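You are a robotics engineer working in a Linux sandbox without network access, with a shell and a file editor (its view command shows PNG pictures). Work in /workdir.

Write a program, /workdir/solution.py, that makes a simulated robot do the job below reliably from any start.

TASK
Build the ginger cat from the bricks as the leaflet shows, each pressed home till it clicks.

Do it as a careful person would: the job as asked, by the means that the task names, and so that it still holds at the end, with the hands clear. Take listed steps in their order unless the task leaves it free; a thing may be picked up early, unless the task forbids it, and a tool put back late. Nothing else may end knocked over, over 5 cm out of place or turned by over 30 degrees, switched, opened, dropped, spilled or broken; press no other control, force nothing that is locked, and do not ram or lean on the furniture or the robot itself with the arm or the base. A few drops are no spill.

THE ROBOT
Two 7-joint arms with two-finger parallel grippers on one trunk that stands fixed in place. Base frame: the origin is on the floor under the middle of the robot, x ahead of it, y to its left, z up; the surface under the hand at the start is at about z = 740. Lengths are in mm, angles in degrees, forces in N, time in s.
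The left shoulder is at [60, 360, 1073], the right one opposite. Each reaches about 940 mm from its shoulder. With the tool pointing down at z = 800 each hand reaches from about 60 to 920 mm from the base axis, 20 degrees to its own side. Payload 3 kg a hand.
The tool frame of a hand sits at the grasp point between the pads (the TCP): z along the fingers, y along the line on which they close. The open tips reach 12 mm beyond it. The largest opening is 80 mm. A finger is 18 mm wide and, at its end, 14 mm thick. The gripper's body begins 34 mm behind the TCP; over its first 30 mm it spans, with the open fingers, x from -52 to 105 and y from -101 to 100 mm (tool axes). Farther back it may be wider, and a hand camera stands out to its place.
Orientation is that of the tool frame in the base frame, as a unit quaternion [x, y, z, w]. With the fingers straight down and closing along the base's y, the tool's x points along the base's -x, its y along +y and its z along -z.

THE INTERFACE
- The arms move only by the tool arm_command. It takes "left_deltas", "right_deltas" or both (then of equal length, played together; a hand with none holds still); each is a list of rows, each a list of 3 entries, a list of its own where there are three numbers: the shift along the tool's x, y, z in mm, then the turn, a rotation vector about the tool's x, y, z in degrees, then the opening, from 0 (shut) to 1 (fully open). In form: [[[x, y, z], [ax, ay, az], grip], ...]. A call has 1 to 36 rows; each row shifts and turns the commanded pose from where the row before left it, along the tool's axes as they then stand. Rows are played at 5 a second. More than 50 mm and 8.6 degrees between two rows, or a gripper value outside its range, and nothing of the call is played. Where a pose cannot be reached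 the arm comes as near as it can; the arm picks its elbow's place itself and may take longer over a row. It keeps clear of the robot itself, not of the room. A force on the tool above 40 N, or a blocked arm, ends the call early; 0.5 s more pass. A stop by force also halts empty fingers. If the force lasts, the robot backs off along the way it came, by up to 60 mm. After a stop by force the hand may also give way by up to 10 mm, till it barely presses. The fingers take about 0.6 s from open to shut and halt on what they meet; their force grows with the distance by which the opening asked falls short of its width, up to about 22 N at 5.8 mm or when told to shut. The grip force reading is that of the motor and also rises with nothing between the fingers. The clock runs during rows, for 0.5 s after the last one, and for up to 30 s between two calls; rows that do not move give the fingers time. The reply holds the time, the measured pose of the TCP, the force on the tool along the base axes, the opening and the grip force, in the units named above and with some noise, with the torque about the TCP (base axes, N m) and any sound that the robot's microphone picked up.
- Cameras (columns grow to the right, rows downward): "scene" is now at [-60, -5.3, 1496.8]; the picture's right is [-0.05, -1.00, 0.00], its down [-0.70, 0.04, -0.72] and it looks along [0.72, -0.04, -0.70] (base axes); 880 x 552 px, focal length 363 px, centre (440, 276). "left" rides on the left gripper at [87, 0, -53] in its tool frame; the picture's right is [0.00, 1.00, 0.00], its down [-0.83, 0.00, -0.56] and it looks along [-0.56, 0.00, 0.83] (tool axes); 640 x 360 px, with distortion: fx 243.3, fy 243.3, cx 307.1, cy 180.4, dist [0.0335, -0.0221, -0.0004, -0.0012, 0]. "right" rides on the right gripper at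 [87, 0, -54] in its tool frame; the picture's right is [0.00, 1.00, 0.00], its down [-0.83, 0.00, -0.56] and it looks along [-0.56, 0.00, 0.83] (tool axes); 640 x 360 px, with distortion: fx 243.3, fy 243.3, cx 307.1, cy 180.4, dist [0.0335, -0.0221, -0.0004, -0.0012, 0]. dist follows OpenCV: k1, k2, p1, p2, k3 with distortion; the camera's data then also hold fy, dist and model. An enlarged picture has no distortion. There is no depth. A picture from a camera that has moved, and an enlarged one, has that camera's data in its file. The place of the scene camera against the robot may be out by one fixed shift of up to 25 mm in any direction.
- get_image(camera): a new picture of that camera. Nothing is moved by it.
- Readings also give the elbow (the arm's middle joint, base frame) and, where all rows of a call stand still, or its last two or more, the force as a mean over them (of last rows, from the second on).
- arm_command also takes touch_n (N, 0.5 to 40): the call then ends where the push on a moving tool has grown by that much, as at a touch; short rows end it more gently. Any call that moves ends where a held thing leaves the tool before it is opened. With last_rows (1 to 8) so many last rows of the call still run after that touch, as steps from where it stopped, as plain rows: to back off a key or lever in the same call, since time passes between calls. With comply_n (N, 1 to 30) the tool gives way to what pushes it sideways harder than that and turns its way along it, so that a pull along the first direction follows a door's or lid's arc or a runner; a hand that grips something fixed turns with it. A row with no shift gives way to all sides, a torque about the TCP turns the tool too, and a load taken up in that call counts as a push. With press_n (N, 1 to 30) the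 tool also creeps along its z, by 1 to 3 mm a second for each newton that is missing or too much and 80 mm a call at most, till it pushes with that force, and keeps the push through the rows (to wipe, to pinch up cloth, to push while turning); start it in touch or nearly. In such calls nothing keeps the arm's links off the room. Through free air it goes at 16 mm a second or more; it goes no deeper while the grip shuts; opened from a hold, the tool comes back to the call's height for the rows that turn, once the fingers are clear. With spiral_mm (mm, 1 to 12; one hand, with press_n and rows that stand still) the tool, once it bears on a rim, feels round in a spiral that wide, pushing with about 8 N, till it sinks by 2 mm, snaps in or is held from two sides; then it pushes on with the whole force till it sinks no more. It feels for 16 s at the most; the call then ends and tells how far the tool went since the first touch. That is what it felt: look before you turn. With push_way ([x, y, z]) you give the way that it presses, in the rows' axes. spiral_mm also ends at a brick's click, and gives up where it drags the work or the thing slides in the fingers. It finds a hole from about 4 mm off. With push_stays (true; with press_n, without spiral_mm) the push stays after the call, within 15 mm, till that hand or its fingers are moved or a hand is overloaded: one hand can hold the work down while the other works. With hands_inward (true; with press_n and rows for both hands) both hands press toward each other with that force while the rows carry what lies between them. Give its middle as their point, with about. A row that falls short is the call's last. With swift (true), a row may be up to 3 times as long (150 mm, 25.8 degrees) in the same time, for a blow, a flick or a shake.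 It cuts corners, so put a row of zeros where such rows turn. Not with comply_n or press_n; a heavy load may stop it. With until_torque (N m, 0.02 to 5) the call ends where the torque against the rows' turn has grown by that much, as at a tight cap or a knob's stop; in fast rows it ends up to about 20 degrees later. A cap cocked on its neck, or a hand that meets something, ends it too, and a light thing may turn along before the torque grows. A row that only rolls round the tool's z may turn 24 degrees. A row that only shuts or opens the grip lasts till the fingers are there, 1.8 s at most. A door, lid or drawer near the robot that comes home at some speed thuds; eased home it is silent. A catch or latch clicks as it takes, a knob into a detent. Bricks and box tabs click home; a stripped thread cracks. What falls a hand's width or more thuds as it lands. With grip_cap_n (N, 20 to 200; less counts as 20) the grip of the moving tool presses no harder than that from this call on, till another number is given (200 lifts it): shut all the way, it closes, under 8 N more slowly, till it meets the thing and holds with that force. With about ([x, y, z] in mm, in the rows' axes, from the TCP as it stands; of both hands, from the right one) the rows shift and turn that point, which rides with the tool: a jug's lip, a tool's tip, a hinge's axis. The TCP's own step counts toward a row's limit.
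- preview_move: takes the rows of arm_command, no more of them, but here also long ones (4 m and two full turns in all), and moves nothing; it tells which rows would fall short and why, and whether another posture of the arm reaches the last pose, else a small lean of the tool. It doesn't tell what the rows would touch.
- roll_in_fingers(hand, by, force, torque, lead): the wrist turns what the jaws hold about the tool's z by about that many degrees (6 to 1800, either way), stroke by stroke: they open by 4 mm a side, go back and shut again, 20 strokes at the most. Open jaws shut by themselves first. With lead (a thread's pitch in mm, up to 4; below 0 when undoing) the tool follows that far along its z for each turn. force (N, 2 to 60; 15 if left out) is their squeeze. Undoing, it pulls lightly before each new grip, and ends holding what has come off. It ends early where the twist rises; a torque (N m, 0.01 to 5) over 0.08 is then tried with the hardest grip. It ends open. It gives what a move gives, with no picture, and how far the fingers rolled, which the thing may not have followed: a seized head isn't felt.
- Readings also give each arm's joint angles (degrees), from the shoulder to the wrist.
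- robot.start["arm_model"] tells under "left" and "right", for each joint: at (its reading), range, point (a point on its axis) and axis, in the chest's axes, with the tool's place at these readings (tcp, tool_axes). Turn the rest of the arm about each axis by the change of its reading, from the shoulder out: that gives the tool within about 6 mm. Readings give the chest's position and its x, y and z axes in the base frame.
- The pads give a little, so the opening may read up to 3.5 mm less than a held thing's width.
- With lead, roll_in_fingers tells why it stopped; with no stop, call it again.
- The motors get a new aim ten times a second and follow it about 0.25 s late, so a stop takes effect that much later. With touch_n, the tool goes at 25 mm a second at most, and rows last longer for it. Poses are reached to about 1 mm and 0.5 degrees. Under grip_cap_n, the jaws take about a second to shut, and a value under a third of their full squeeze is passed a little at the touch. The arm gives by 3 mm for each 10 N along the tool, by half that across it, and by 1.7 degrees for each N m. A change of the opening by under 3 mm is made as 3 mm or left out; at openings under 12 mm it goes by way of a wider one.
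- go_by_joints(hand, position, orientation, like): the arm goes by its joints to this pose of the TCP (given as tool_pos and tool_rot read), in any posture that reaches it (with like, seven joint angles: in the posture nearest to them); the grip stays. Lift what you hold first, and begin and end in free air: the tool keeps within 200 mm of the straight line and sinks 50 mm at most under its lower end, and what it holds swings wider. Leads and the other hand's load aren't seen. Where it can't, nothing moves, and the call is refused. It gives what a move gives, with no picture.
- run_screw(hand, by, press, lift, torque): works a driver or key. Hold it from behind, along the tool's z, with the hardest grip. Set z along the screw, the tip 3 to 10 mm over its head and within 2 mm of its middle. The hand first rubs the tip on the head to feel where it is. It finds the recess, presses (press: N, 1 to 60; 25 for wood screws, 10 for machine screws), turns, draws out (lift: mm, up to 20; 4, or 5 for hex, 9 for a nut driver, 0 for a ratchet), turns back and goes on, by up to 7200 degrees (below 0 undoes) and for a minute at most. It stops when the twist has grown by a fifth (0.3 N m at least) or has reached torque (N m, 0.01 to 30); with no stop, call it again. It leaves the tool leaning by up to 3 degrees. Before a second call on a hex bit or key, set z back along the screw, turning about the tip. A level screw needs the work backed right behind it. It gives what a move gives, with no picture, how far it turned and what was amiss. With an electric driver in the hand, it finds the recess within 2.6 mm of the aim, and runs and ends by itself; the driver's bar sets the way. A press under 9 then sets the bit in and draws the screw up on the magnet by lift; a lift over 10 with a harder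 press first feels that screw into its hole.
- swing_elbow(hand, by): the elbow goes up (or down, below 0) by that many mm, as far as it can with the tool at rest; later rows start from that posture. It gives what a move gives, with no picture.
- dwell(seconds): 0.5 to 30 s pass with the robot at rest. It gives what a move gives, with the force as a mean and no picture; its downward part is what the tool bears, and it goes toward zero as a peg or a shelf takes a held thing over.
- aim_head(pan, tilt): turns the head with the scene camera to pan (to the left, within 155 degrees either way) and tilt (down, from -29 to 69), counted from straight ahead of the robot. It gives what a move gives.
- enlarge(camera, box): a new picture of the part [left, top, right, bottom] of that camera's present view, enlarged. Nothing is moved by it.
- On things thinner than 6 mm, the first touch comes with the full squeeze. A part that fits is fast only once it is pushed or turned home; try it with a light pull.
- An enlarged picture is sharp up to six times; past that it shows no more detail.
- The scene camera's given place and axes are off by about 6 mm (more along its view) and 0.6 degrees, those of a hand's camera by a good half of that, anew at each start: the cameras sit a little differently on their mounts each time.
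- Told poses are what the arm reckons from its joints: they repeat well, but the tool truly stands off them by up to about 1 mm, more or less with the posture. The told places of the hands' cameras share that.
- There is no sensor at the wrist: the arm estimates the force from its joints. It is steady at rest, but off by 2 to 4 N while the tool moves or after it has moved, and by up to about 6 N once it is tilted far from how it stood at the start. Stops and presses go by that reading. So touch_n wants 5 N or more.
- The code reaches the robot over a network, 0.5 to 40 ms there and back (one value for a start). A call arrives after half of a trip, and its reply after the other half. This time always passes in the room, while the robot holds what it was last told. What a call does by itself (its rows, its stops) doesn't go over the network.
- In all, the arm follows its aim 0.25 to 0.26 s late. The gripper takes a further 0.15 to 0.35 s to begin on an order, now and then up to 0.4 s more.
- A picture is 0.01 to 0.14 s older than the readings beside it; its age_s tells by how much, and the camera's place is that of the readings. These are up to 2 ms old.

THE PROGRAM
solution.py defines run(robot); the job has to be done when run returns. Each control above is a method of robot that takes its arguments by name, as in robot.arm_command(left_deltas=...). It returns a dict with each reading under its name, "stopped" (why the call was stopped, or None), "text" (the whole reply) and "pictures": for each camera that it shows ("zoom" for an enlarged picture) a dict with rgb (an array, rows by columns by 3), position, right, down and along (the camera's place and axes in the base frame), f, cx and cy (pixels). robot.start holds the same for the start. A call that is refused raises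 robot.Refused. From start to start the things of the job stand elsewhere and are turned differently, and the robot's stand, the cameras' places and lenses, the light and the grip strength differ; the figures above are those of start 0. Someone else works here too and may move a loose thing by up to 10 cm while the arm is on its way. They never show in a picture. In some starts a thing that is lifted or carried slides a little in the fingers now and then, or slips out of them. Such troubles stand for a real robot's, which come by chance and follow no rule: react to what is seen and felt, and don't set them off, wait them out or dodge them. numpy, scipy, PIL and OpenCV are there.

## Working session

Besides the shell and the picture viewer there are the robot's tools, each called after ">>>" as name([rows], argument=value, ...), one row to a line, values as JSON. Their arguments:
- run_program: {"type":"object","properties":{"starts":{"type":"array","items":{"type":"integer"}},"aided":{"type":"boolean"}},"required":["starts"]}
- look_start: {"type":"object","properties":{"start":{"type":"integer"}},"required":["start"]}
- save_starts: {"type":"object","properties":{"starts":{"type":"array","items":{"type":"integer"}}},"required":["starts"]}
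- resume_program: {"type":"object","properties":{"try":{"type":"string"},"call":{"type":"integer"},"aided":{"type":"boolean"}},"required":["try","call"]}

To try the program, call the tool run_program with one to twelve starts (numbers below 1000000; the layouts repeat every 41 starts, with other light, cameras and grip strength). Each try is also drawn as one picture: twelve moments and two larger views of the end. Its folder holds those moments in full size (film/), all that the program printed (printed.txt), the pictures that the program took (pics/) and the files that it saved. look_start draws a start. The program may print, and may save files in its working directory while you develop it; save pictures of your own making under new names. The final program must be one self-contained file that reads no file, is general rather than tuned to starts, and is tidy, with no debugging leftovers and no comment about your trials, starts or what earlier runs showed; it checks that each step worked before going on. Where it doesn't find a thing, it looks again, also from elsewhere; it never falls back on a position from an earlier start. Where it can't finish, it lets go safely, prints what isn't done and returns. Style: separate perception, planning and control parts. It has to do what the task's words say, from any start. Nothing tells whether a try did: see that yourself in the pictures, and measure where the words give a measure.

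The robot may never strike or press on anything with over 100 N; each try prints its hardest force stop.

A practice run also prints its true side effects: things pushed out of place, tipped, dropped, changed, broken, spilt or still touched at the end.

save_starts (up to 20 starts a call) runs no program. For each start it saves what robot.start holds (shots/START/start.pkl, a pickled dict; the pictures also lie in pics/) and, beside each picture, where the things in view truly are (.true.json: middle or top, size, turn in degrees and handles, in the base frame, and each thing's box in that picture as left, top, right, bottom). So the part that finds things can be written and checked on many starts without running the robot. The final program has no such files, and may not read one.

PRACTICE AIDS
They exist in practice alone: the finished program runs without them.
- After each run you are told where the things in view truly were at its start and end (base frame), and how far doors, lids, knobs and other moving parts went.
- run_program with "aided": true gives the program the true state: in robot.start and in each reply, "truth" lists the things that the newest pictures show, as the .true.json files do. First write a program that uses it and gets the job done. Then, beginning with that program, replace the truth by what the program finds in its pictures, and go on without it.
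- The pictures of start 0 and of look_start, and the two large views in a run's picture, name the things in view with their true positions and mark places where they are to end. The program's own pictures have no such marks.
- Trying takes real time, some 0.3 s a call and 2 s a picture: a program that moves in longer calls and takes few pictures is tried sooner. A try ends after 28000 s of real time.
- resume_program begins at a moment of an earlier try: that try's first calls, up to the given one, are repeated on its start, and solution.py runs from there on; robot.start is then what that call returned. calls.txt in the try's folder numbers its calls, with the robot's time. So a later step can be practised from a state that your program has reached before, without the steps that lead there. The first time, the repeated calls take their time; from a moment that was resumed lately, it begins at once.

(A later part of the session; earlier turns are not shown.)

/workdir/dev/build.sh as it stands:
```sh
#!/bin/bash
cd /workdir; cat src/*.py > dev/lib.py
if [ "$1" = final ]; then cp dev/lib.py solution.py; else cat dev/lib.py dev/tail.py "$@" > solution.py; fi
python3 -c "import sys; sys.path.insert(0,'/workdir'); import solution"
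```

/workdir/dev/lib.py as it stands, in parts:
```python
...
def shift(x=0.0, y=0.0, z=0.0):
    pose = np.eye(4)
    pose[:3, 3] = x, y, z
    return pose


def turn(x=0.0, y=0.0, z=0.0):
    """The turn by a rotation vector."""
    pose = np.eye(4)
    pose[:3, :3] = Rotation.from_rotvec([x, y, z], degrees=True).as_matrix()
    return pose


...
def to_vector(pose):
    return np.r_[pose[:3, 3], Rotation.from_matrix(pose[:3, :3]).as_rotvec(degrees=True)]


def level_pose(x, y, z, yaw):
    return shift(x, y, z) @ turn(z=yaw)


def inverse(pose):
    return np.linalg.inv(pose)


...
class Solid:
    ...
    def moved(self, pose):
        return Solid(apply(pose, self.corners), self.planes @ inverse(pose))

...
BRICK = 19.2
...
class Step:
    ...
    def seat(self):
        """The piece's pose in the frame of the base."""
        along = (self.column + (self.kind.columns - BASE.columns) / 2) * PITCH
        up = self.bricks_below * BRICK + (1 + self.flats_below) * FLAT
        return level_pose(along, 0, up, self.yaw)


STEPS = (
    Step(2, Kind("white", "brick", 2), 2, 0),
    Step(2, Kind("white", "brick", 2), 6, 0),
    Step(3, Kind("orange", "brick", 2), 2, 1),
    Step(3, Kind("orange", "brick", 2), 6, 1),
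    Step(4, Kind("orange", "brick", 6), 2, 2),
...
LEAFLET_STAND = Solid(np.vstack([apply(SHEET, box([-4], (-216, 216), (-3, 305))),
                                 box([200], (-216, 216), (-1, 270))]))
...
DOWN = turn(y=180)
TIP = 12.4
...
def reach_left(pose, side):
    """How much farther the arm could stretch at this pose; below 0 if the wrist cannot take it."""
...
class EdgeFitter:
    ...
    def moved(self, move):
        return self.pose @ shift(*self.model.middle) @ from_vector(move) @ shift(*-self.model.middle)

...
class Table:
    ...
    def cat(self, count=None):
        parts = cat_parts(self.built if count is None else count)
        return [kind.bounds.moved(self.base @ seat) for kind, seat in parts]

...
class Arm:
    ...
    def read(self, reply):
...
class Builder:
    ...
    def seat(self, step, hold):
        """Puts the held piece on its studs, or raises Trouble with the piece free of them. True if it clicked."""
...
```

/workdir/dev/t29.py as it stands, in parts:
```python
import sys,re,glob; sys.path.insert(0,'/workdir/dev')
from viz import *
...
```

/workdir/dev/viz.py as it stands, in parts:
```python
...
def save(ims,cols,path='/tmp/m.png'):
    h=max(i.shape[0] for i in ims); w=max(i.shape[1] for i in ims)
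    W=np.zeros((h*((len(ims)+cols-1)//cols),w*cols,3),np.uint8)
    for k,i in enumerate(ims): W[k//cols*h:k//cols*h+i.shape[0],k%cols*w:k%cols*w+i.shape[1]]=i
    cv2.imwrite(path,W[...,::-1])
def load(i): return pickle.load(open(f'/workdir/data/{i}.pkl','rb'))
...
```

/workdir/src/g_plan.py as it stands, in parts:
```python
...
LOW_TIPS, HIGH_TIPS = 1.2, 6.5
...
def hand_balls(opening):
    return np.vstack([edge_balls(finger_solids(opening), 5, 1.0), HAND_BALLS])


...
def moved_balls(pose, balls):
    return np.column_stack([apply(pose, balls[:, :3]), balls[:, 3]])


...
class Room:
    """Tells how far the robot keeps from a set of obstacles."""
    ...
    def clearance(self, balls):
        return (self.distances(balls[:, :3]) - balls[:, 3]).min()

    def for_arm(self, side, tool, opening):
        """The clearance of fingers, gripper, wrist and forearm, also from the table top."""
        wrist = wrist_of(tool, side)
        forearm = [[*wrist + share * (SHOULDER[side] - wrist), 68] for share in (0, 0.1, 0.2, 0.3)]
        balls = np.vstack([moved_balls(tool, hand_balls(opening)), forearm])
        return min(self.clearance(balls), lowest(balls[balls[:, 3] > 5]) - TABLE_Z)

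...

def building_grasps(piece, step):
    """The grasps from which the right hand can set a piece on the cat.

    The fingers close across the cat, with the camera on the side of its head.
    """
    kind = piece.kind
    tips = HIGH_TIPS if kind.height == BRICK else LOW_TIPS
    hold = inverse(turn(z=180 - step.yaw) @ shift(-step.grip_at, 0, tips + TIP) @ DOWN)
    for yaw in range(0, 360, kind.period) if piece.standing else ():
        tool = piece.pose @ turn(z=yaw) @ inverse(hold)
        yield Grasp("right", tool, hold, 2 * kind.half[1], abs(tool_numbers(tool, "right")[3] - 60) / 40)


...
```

```bash
cd /workdir && cat src/d_detect.py
```

```text
# ======================================================================================
# Perception: finding the pieces, the base and the leaflet
# ======================================================================================

FAMILY = {"white": "white", "green": "green", "orange": "warm", "red": "warm", "brown": "warm"}
TABLE_TONES = np.array([0.07, -0.2, 5.0])
TABLE_LIGHT = np.array([1.0, 0.88, 0.62])


class Colours:
    """A picture's pixels sorted by their colour against that of the table round them."""

    def __init__(self, view):
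        logs = np.log(cv2.GaussianBlur(view.rgb, (0, 0), 1.2) + 6)
        tones = np.dstack([logs[..., 0] - logs[..., 1], logs[..., 2] - logs[..., 1], logs[..., 0]])
        plain = np.all(np.abs(tones - TABLE_TONES)[..., :2] < (0.36, 0.38), axis=2) & (view.rgb.max(axis=2) > 55)
        typical = np.median(tones[plain], axis=0) if plain.any() else TABLE_TONES
        bare = plain & np.all(np.abs(tones - typical)[..., :2] < (0.1, 0.11), axis=2)
        reach = 25 * view.scale(view.on_level(view.size / 2, TABLE_Z))
        for _ in range(2):
            self.tones = tones - self._spread(tones, bare, typical, reach)
            bare &= self.tones[..., 1] < 0.025
        red, blue, light = self.tones.transpose(2, 0, 1)
        self.table = self._largest_hull(bare)
        grey = (np.abs(red) < 0.2) & (light > -0.9)
        lit = widen(grey & (blue > 0.06), -2)
        near_lit = cv2.distanceTransform(1 - lit, cv2.DIST_L2, 3) < 0.6 * reach
        shaded = grey & near_lit & (cv2.GaussianBlur(blue.clip(-0.05, 0.08), (0, 0), 1.5) > 0.022)
        self.masks = {"warm": red > 0.22, "green": red < -0.25, "white": shaded}

    @staticmethod
    def _spread(tones, bare, typical, reach, thin=8):
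        """The table's tones, carried over the things that lie on it."""
        weighted = np.dstack([tones * bare[..., None], bare]).astype(np.float32)
        small = cv2.resize(weighted, None, fx=1 / thin, fy=1 / thin, interpolation=cv2.INTER_AREA)
        small = cv2.GaussianBlur(small, (0, 0), max(reach / thin, 1.0))
        mean = (small[..., :3] + 1e-3 * typical) / (small[..., 3:] + 1e-3)
        return cv2.resize(mean.astype(np.float32), tones.shape[1::-1])

    @staticmethod
    def _largest_hull(mask):
        hull = np.zeros(mask.shape, np.uint8)
        for blob in blobs(widen(mask, -2), 1)[:1]:
            fill(hull, cv2.convexHull(cv2.findNonZero(blob.astype(np.uint8)))[:, 0])
        return hull > 0

    def name(self, region):
        """The colour of a region. The warm ones are told by differences of light, which glare leaves as they are."""
        if not region.any():
            return None
        redness, blueness, light = self.tones[region].T
        if np.median(redness) < -0.2:
            return "green"
        if np.median(redness) < 0.15:
            return "white" if np.median(blueness) > 0.02 else None
        red, green, blue = TABLE_LIGHT[:, None] * np.exp(2.2 * (light + [0 * light, -redness, blueness - redness]))
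        chroma = np.maximum(red - blue, 1e-3)
        if np.median((green - blue) / chroma) < 0.055:
            return "red"
        return "orange" if np.percentile(chroma, 75) > 0.52 else "brown"

    def match(self, region, kind):
        """Whether a region may be of a kind's colour. In deep shade white looks like the table, and orange brown."""
        name = self.name(region)
        if (kind.colour, name) == ("white", None):
            return (self.masks["white"] & region).sum() > 0.15 * region.sum()
        if (kind.colour, name) == ("orange", "brown"):
            return replace(kind, colour=name) not in KINDS
        return name == kind.colour


def blobs(mask, least):
    """The connected parts of a mask with at least so many pixels, the largest first."""
    _, labels, stats, _ = cv2.connectedComponentsWithStats(mask.astype(np.uint8))
    areas = stats[1:, cv2.CC_STAT_AREA]
    return [labels == 1 + i for i in np.argsort(-areas)[:40] if areas[i] >= least]


def centre_of(blob):
    return np.argwhere(blob).mean(axis=0)[::-1]


@dataclass(eq=False)
class Piece:
    """A loose piece where it was last seen."""
    kind: Kind
    pose: np.ndarray
    support: float = 0.0

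    @property
    def corners(self):
        return apply(self.pose, piece_model(self.kind).corners)

    @property
    def bounds(self):
        return self.kind.bounds.moved(self.pose)

    @property
    def radius(self):
        return np.linalg.norm(self.kind.half)

    @property
    def standing(self):
        """Whether it is on the table, the right way up."""
        return tilt_of(self.pose) < 0.5 and abs(self.pose[2, 3] - TABLE_Z) < 0.5

    def overlaps(self, other):
        return self.bounds.distance(other.bounds.corners.mean(axis=0)) < 3


def settled(kind, pose):
    """A piece after it has come to rest on the table under this pose."""
    model, normal = piece_model(kind), pose[:3, :3] @ kind.face_under(pose)
    rest = turn(*swing(normal, -UP)) @ pose
    slide = apply(pose, model.middle) - apply(rest, model.middle)
    return Piece(kind, shift(*slide[:2], TABLE_Z - apply(rest, model.corners)[:, 2].min()) @ rest)


class Silhouettes:
    """Lays the outlines of models over one blob, seen from above on the level z, 1 mm a cell."""

    def __init__(self, view, blob, unknown, z, margin):
        self.eye, self.z = view.eye, z
        rim = view.on_level(cv2.convexHull(cv2.findNonZero(blob.astype(np.uint8)))[:, 0], z)[:, :2]
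        self.spot = (rim.min(axis=0) + rim.max(axis=0)) / 2
        reach = np.minimum(rim.max(axis=0) - self.spot, 200) + margin
        self.origin = self.spot - reach
        xs, ys = np.meshgrid(*(start + np.arange(2 * size) for start, size in zip(self.origin, reach)))
        pixels = view.project(np.dstack([xs, ys, np.full_like(xs, z)]))
        self.worth = sample(np.where(blob, 1, np.where(unknown, 0, -1)).astype(np.float32), pixels)
        self.worth /= max(self.worth.clip(min=0).sum(), 1)

    def best(self, model, rest):
        """The best place for a model that rests in this way, with the share of the blob it explains."""
        pose = shift(*self.spot, self.z) @ rest
        rays = apply(pose, model.corners) - self.eye
        cast = self.eye[:2] + rays[:, :2] * (self.z - self.eye[2]) / rays[:, 2:]
        low = cast.min(axis=0)
        size = (np.ceil(cast.max(axis=0) - low) + 1).astype(int)[::-1]
        if np.any(size > self.worth.shape):
            return -np.inf, pose
        stamp = np.zeros(size, np.uint8)
        fill(stamp, cv2.convexHull((cast - low).astype(np.float32))[:, 0])
        _, score, _, at = cv2.minMaxLoc(cv2.matchTemplate(self.worth, stamp.astype(np.float32), cv2.TM_CCORR))
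        parallax = (self.eye[2] - apply(pose, model.middle)[2]) / (self.eye[2] - self.z)
        return score, shift(*(self.origin + at - low) * parallax) @ pose

    def ranked(self, model, rests, count):
        return sorted((self.best(model, rest) for rest in rests), key=lambda found: -found[0])[:count]


def upright(period, step=9):
    return [turn(z=yaw) for yaw in range(0, period, step)]


def explain_blob(view, colours, blob, unknown, family):
    """The piece that best accounts for a blob, or for a part of it."""
    shapes = {(kind.form, kind.columns): kind for kind in KINDS if FAMILY[kind.colour] == family}
    silhouettes = Silhouettes(view, blob, unknown, TABLE_Z, 30)
    guesses = [(score, kind, pose) for kind in shapes.values() for score, pose
               in silhouettes.ranked(piece_model(kind), upright(kind.period), 4 if kind.form == "slope" else 2)]
    top = max(score for score, _, _ in guesses)
    best, best_merit = None, 0.0
    for score, shape, pose in guesses:
        if score < 0.62 * top:
            continue
        fit = EdgeFitter(view, piece_model(shape), pose).search((3, 3, 0, 0, 0, 8)).refine(ON_TABLE).result()
        region = view.mask([apply(fit.pose, shape.body.corners)])
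        kind = Kind(colours.name(region & ~unknown), shape.form, shape.columns)
        inside, outside = (region & blob).sum(), (region & ~blob & ~unknown).sum()
        merit = fit.support + 0.5 * (inside - outside) / (blob.sum() * top)
        if kind in KINDS and fit.support > 0.55 and fit.shown > 0.6 and inside > 1.5 * outside and merit > best_merit:
            best, best_merit = Piece(kind, fit.pose, fit.support), merit
    return best


def find_pieces(view, known):
    """The loose pieces in a picture. known: corner sets of other things that it may show."""
    colours = Colours(view)
    unknown = view.mask([solid.corners for solid in view.blockers] + list(known), 2)
    pieces = []
    for family, mask in colours.masks.items():
        queue = blobs(widen(widen(mask & ~unknown, -1), 1), 60)
        while queue:
            blob = queue.pop()
            spot = view.on_level(centre_of(blob), TABLE_Z + FLAT)
            area = blob.sum() / view.scale(spot) ** 2
            cut = blob[[0, -1]].any() or blob[:, [0, -1]].any()
            if cut or not (200 < area < 12000 and colours.table[blob].mean() > 0.3):
                continue
            piece = explain_blob(view, colours, blob, unknown, family)
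            if piece:
                pieces.append(piece)
                taken = view.mask([piece.corners], view.scale(spot))
                unknown |= taken
                queue += blobs(widen(widen(blob & ~taken, -2), 2), 60)
    return pieces


@lru_cache(maxsize=None)
def tipped_rests(kind):
    """A piece tipped over each of its edges and corners by several angles, with its lowest corner on the level 0."""
    rests, tips = [], itertools.product(range(0, kind.period, 30), (20, 42, 66, 90, 116, 142, 163))
    for edge, angle in [(0, 0), (0, 180), *tips]:
        tipped = turn(y=angle) @ turn(z=edge)
        corners = apply(tipped, piece_model(kind).corners)
        rests.append(shift(*-apply(tipped, piece_model(kind).middle)[:2], -corners[:, 2].min()) @ tipped)
    return rests


def stray_blobs(view, colours, kind, known):
    """The patches of a piece's colour that the known things, pairs of kind and pose, do not explain."""
    family = FAMILY[kind.colour]
    scale = view.scale(view.on_level(view.size / 2, TABLE_Z))
    alike = [apply(pose, piece_model(other).corners) for other, pose in known if FAMILY[other.colour] == family]
    fingers = [solid.corners for solid in view.blockers]
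    mask = colours.masks[family] & ~view.mask(alike + fingers, 2 * scale)
    found = blobs(widen(widen(mask, -1.5 * scale), 1.5 * scale), 80 * scale ** 2)
    return [blob for blob in found if blob.sum() < 15000 * scale ** 2]


def levels_under(view, blob, solids):
    """The heights at which the thing that makes this blob might rest."""
    levels = {TABLE_Z}
    for solid in solids:
        top = solid.corners[:, 2].max()
        middle = view.on_level(centre_of(blob), top + 8)
        if solid.distance(middle - [0, 0, 9]) < 14 and all(other.distance(middle) > 0 for other in solids):
            levels.add(round(top))
    return levels


def stray_guesses(view, kind, patches, unknown, solids):
    """Poses in which a piece would cover one of these patches: picked by outline, then by edges."""
    model, guesses = piece_model(kind), []
    for blob in patches[:2]:
        ranked = []
        for level in levels_under(view, blob, solids):
            silhouettes = Silhouettes(view, blob, unknown, level, 30)
            for rest in tipped_rests(kind):
                ranked += silhouettes.ranked(model, [spin @ rest for spin in upright(360, 12)], 4)
        ranked.sort(key=lambda found: -found[0])
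        fitters = (EdgeFitter(view, model, pose).search((2.4, 2.4, 2.4, 0, 0, 0), 1.2) for _, pose in ranked[:200])
        fits = [fitter.refine(UNBOUND, (2.5, 2, 1.5)).result() for fitter in fitters]
        guesses += [fit.pose for fit in sorted(fits, key=lambda fit: -fit.support * min(fit.shown, 0.7))[:30]]
    return guesses


def fit_freely(view, kind, pose):
    """The fit of a piece near this pose; flat on the table, if that explains the picture as well."""
    fitter = EdgeFitter(view, piece_model(kind), pose).search((2.4, 2.4, 2.4, 0, 0, 0))
    fitter.refine(UNBOUND, (2.5, 2, 1.5, 1.2)).pick_edges()
    free = fitter.refine(UNBOUND).result()
    rest = settled(kind, free.pose).pose
    change, upward = to_vector(inverse(free.pose) @ rest), np.abs(rest[2, :3]) > 0.99
    if free.support > 0.55 and upward.any() and np.linalg.norm(change[:3]) < 12 and np.linalg.norm(change[3:]) < 15:
        fitter = EdgeFitter(view, piece_model(kind), rest).search(np.r_[5 * ~upward, 3 * upward])
        flat = fitter.refine(9 * np.r_[~upward, upward]).result()
        if flat.support > free.support - 0.05:
            return flat
    return free


def unrest(kind, pose, solids):
    """How far a piece at this pose floats, or sinks into the table or into bodies that it may have nudged."""
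    model = piece_model(kind)
    over_table = apply(pose, model.corners)[:, 2].min() - TABLE_Z
    over_others = min(solid.distance(apply(pose, model.points)).min() for solid in solids)
    inside = any(solid.distance(apply(pose, model.middle)) < 0 for solid in solids)
    return max(-2 * over_table, -over_others - STUD_HEIGHT, min(over_table, over_others), 99 * inside)


def find_stray(view, kind, known, guesses=()):
    """A piece that may lie in any way, also on other things, or None. guesses: poses to try as well."""
    colours = Colours(view)
    solids = [other.bounds.moved(pose) for other, pose in known]
    patches = stray_blobs(view, colours, kind, known)
    covered = view.mask([solid.corners for solid in view.blockers], 2)
    view = view.behind(solid for solid, (other, _) in zip(solids, known) if other != BASE or kind.colour == BASE.colour)
    unknown = view.mask([solid.corners for solid in view.blockers], 2)
    best, best_merit = None, 0.0
    for pose in [*guesses, *stray_guesses(view, kind, patches, unknown, solids)]:
        fit = fit_freely(view, kind, pose)
        region = view.mask([apply(fit.pose, kind.body.corners)])
        merit = fit.support - 0.04 * max(unrest(kind, fit.pose, solids) - 4, 0)
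        if merit < 0.64 or fit.shown < 0.5 or not colours.match(region & ~covered, kind):
            continue
        merit += 0.5 * max([(region & blob).sum() / blob.sum() for blob in patches], default=0)
        merit -= 0.5 * (region & ~colours.masks[FAMILY[kind.colour]] & ~unknown).sum() / region.sum()
        if merit > best_merit:
            best, best_merit = Piece(kind, fit.pose, fit.support), merit
    return best


def true_side_up(view, piece):
    """The pose of a piece with no studs: only the rim of its underside shows that it lies on its top."""
    flipped = piece.pose @ shift(z=piece.kind.height) @ turn(x=180)
    return flipped if EdgeFitter(view, piece_model(piece.kind), flipped).result().support > 0.6 else piece.pose


def find_base(view, count=0, height_doubt=0.0):
    """The base with so many pieces on it, wherever it is in the picture, or None."""
    colours = Colours(view)
    coloured = colours.masks["warm"] | colours.masks["white"] if count else False
    green = colours.masks["green"]
    unknown = view.mask([solid.corners for solid in view.blockers], 2) | coloured | green
    heights = TABLE_Z + np.linspace(-height_doubt, height_doubt, 7 if height_doubt else 1)
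    model, fits = cat_model(count), []
    for blob in blobs(widen(widen(widen(green, 3), -6), 3), 200)[:3]:
        if blob.sum() / view.scale(view.on_level(centre_of(blob), TABLE_Z)) ** 2 < 2500:
            continue
        rough = Silhouettes(view, blob, unknown, TABLE_Z, 90).ranked(cat_model(0), upright(180, 4), 1)[0][1]
        rests = [turn(z=yaw_of(rough) + change) for change in np.arange(-6, 7, 1.5)]
        guesses = [Silhouettes(view, blob, unknown, z, 90).ranked(cat_model(0), rests, 1)[0] for z in heights]
        for _, pose in sorted(guesses, key=lambda guess: -guess[0])[:2]:
            for flip in (0, 180) if count else (0,):
                fitter = EdgeFitter(view, model, pose @ turn(z=flip))
                fitter.search((5, 5, height_doubt / 3, 0, 0, 1.5), 1.2)
                fitter.refine(UNBOUND if height_doubt else ON_TABLE, (1.2, 1, 1, 0.8, 0.6, 0.5, 0.4))
                fits.append(fitter.result())
    best = max(fits, key=lambda fit: fit.support, default=None)
    return best if best and best.support > 0.55 and best.shown > 0.5 else None


def find_leaflet(view):
    """The leaflet's pose, found from the green view from above that is printed on it, or None."""
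    mark = apply(SHEET, [0, *np.mean(SHEET_PLAN_VIEW, axis=1)])
    fits = []
    for blob in blobs(widen(Colours(view).masks["green"], 1), 150)[:4]:
        spot = view.on_level(centre_of(blob), TABLE_Z + mark[2])
        for yaw in range(-48, 49, 8):
            fitter = EdgeFitter(view, leaflet_model(), level_pose(*spot, yaw) @ shift(*-mark))
            fitter.search((21, 15, 0, 0, 0, 4), 3.0).refine(ON_TABLE, (4, 3, 2, 2))
            fits.append(fitter.result())
    best = max(fits, key=lambda fit: fit.support * fit.shown, default=None)
    return best if best and best.support > 0.5 and best.shown > 0.45 else None
```

```bash
cd /workdir && grep -l "TROUBLE the cat is not" runs/0*/log.txt; for f in $(grep -l "follow_base right" runs/02[0-8]*/log.txt); do echo $f; grep "follow_base right" $f | head -3; done; python3 - <<'E'
import sys; sys.path.insert(0,'/workdir/dev')
from viz import *
import glob
fs=sorted(glob.glob('/workdir/runs/030_start26/pics/*_zoom.png'))
ims=[]
for f in fs[8:32]:
    im=cv2.resize(np.array(Image.open(f).convert('RGB')),(320,180),interpolation=cv2.INTER_AREA); cv2.putText(im,f.split('/')[-1][:3],(5,20),0,0.6,(255,255,0),2); ims.append(im)
save(ims,4)
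E
cat dev/x10.py; cat dev/sim.py | head -60
```

```text
runs/018_start2/log.txt
runs/019_start1/log.txt
runs/019_start2/log.txt
runs/019_start3/log.txt
runs/027_start10/log.txt
runs/027_start10/log.txt
[63]   follow_base right [56.59 19.7  -0.28  0.    0.    0.06]

_pf = press_forces
def _entry(b):
    global press_forces, SEAT_TRIES
    b.mended = 0
    SEAT_TRIES = 2
    work = Builder.work_on
    def weak(self, step, hold):
        global press_forces
        if STEPS.index(step) == 17: press_forces = lambda s: (9, 10)
        if STEPS.index(step) == 18 and not hasattr(self, 'once'):
            self.once = 1; self.arms['right'].move([self.over_seat(step, shift(y=2.5) @ hold, STUD_HEIGHT - 1.5)], stride=3); raise Trouble('test')
        try: return work(self, step, hold)
        finally: press_forces = _pf
    Builder.work_on = weak
    t = b.build(); b.finish(); print('built', b.table.built, b.doubts, t)
from viz import *
import sys,time
L=pickle.load(open('../data/layouts.pkl','rb'))
def table_of(d):
    t=Table(); t.base=d['base']; t.leaflet=d['leaflet']; t.pieces=[Piece(KINDS[k],p) for k,p in d['pieces']]; return t
def simulate(t,verbose=True):
    P=Planner(t); P.mark_out_ground(); out=[]; total=0; worst=0
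    for _ in range(60):
        if t.built==20: break
        t0=time.time()
        try: m=P.next_move()
        except Trouble as e: out.append('FAIL %s'%e); break
        dt=time.time()-t0; total+=dt; worst=max(worst,dt)
        t.pieces.remove(m.piece)
        pitch=round(np.degrees(np.arcsin(m.grasp.tool[2,0])))
        if m.action=='add': t.built+=1
        else:
            new=settled(m.piece.kind,m.end@m.grasp.hold) if m.action=='carry' else Piece(m.piece.kind,shift(*(m.end-m.grasp.tool)[:3,3])@m.piece.pose)
            t.pieces.append(new)
            out.append('%d:%s%s(%s %s %d %.0fmm)'%(t.built,m.action,'' if m.piece.kind==STEPS[t.built].kind else '*',m.piece.kind,m.grasp.side[0],pitch,gap(new.pose,m.piece.pose)))
    return t.built,total,worst,out
if __name__=='__main__':
    for s in map(int,sys.argv[1:]) if sys.argv[1:] else sorted(L):
        b,total,worst,out=simulate(table_of(L[s])); print(s,b,'%.1fs %.1fs'%(total,worst),len(out),' '.join(out),flush=True)
```

View /tmp/m.png

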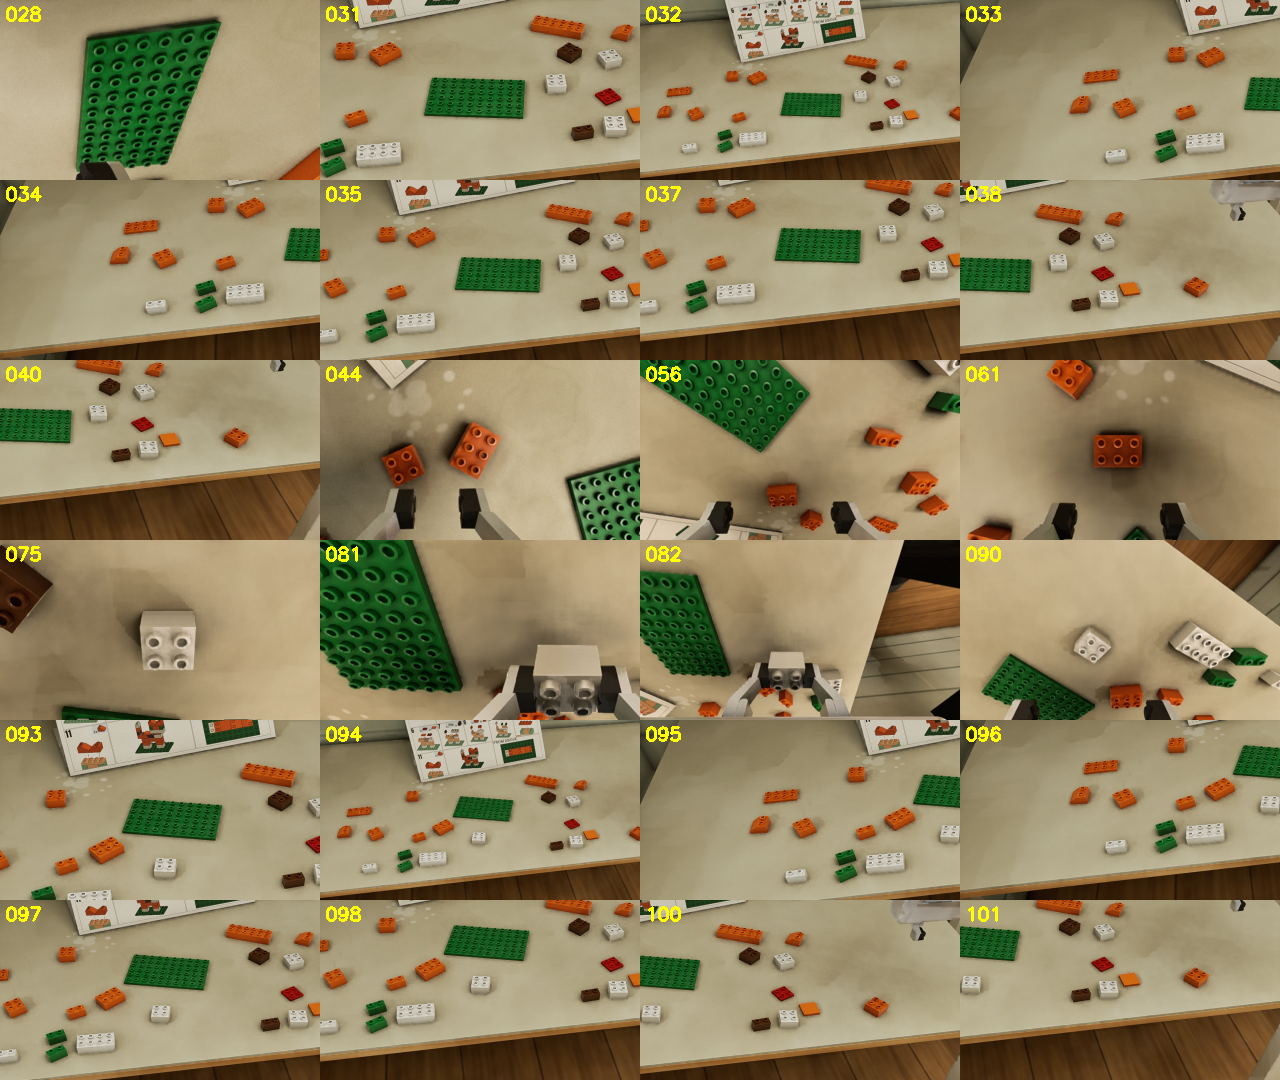

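```bash
cd /workdir && cp -r src /tmp/src_final_v1 && python3 - <<'E'
import re
p='/workdir/src/g_plan.py'; s=open(p).read()
s=s.replace('''def building_grasps(piece, step):
    """The grasps from which the right hand can set a piece on the cat.

    The fingers close across the cat, with the camera on the side of its head.
    """
    kind = piece.kind
    tips = HIGH_TIPS if kind.height == BRICK else LOW_TIPS
    hold = inverse(turn(z=180 - step.yaw) @ shift(-step.grip_at, 0, tips + TIP) @ DOWN)
''','''def building_hold(step):
    """How a piece is held for building: the fingers close across the cat, with the camera toward its head."""
    tips = HIGH_TIPS if step.kind.height == BRICK else LOW_TIPS
    return inverse(turn(z=180 - step.yaw) @ shift(-step.grip_at, 0, tips + TIP) @ DOWN)


def building_grasps(piece, step):
    """The grasps from which the right hand can set a piece on the cat."""
    kind, hold = piece.kind, building_hold(step)
''')
open(p,'w').write(s)
E
dev/build.sh && cd dev && python3 - <<'E'
from viz import *
L=pickle.load(open('../data/layouts.pkl','rb'))
def sp(base,leaf):
    tools=[shift(z=up)@base@s.seat@inverse(building_hold(s)) for s in STEPS for up in (0,45)]
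    room=Room([LEAFLET_STAND.moved(leaf)])
    return min(reach_left(t,'right') for t in tools), min(room.for_arm('right',t,44) for t in tools), min(room.clearance(moved_balls(t,hand_balls(44))) for t in tools)
for s in sorted(L): print(s, to_vector(L[s]['base']).round()[[0,1,5]], to_vector(L[s]['leaflet']).round()[[0,1,5]], np.round(sp(L[s]['base'],L[s]['leaflet'])))
for b in [(742,-82,-120),(797,-86,-106),(721,-100,-102),(746,-78,-105),(770,-128,-111)]:
    print(b, sp(level_pose(b[0],b[1],740,b[2]),L[0]['leaflet'])[0])
E
```

```text
0 [ 766. -110.  -93.] [ 899. -115.   10.] [32. 43. 43.]
1 [728. -73. -84.] [ 929. -130.   -1.] [ 59.  53. 110.]
2 [751. -90. -86.] [ 983. -209.    2.] [ 44.  53. 133.]
3 [ 693. -110. -104.] [902.  47. -20.] [90. 53. 57.]
4 [ 703.  -97. -118.] [988. -37.   9.] [ 66.  53. 188.]
5 [ 730.  -97. -100.] [ 968. -101.    4.] [ 54.  53. 138.]
6 [ 695. -127. -105.] [ 950. -149.   -1.] [ 94.  53. 154.]
7 [ 762. -133.  -97.] [914.  -5.  20.] [42. 53. 93.]
8 [757. -73. -63.] [1010.    3.    7.] [ 42.  53. 158.]
9 [ 750. -136. -111.] [1052.  -42.    2.] [ 42.  53. 199.]
10 [696. -98. -56.] [1036. -173.   -7.] [102.  53. 239.]
11 [ 719. -130.  -75.] [1003. -135.  -10.] [ 98.  53. 176.]
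13 [739. -61. -84.] [ 939. -165.  -18.] [ 43.  53. 125.]
14 [ 788. -128.  -72.] [ 960. -211.  -15.] [35. 53. 96.]
15 [742. -74. -80.] [ 938. -148.  -11.] [ 51.  53. 110.]
(742, -82, -120) 22.978800088249727
(797, -86, -106) -16.16288049837999
(721, -100, -102) 61.64911834802842
(746, -78, -105) 27.48669338836021
(770, -128, -111) 20.995566601527003
```

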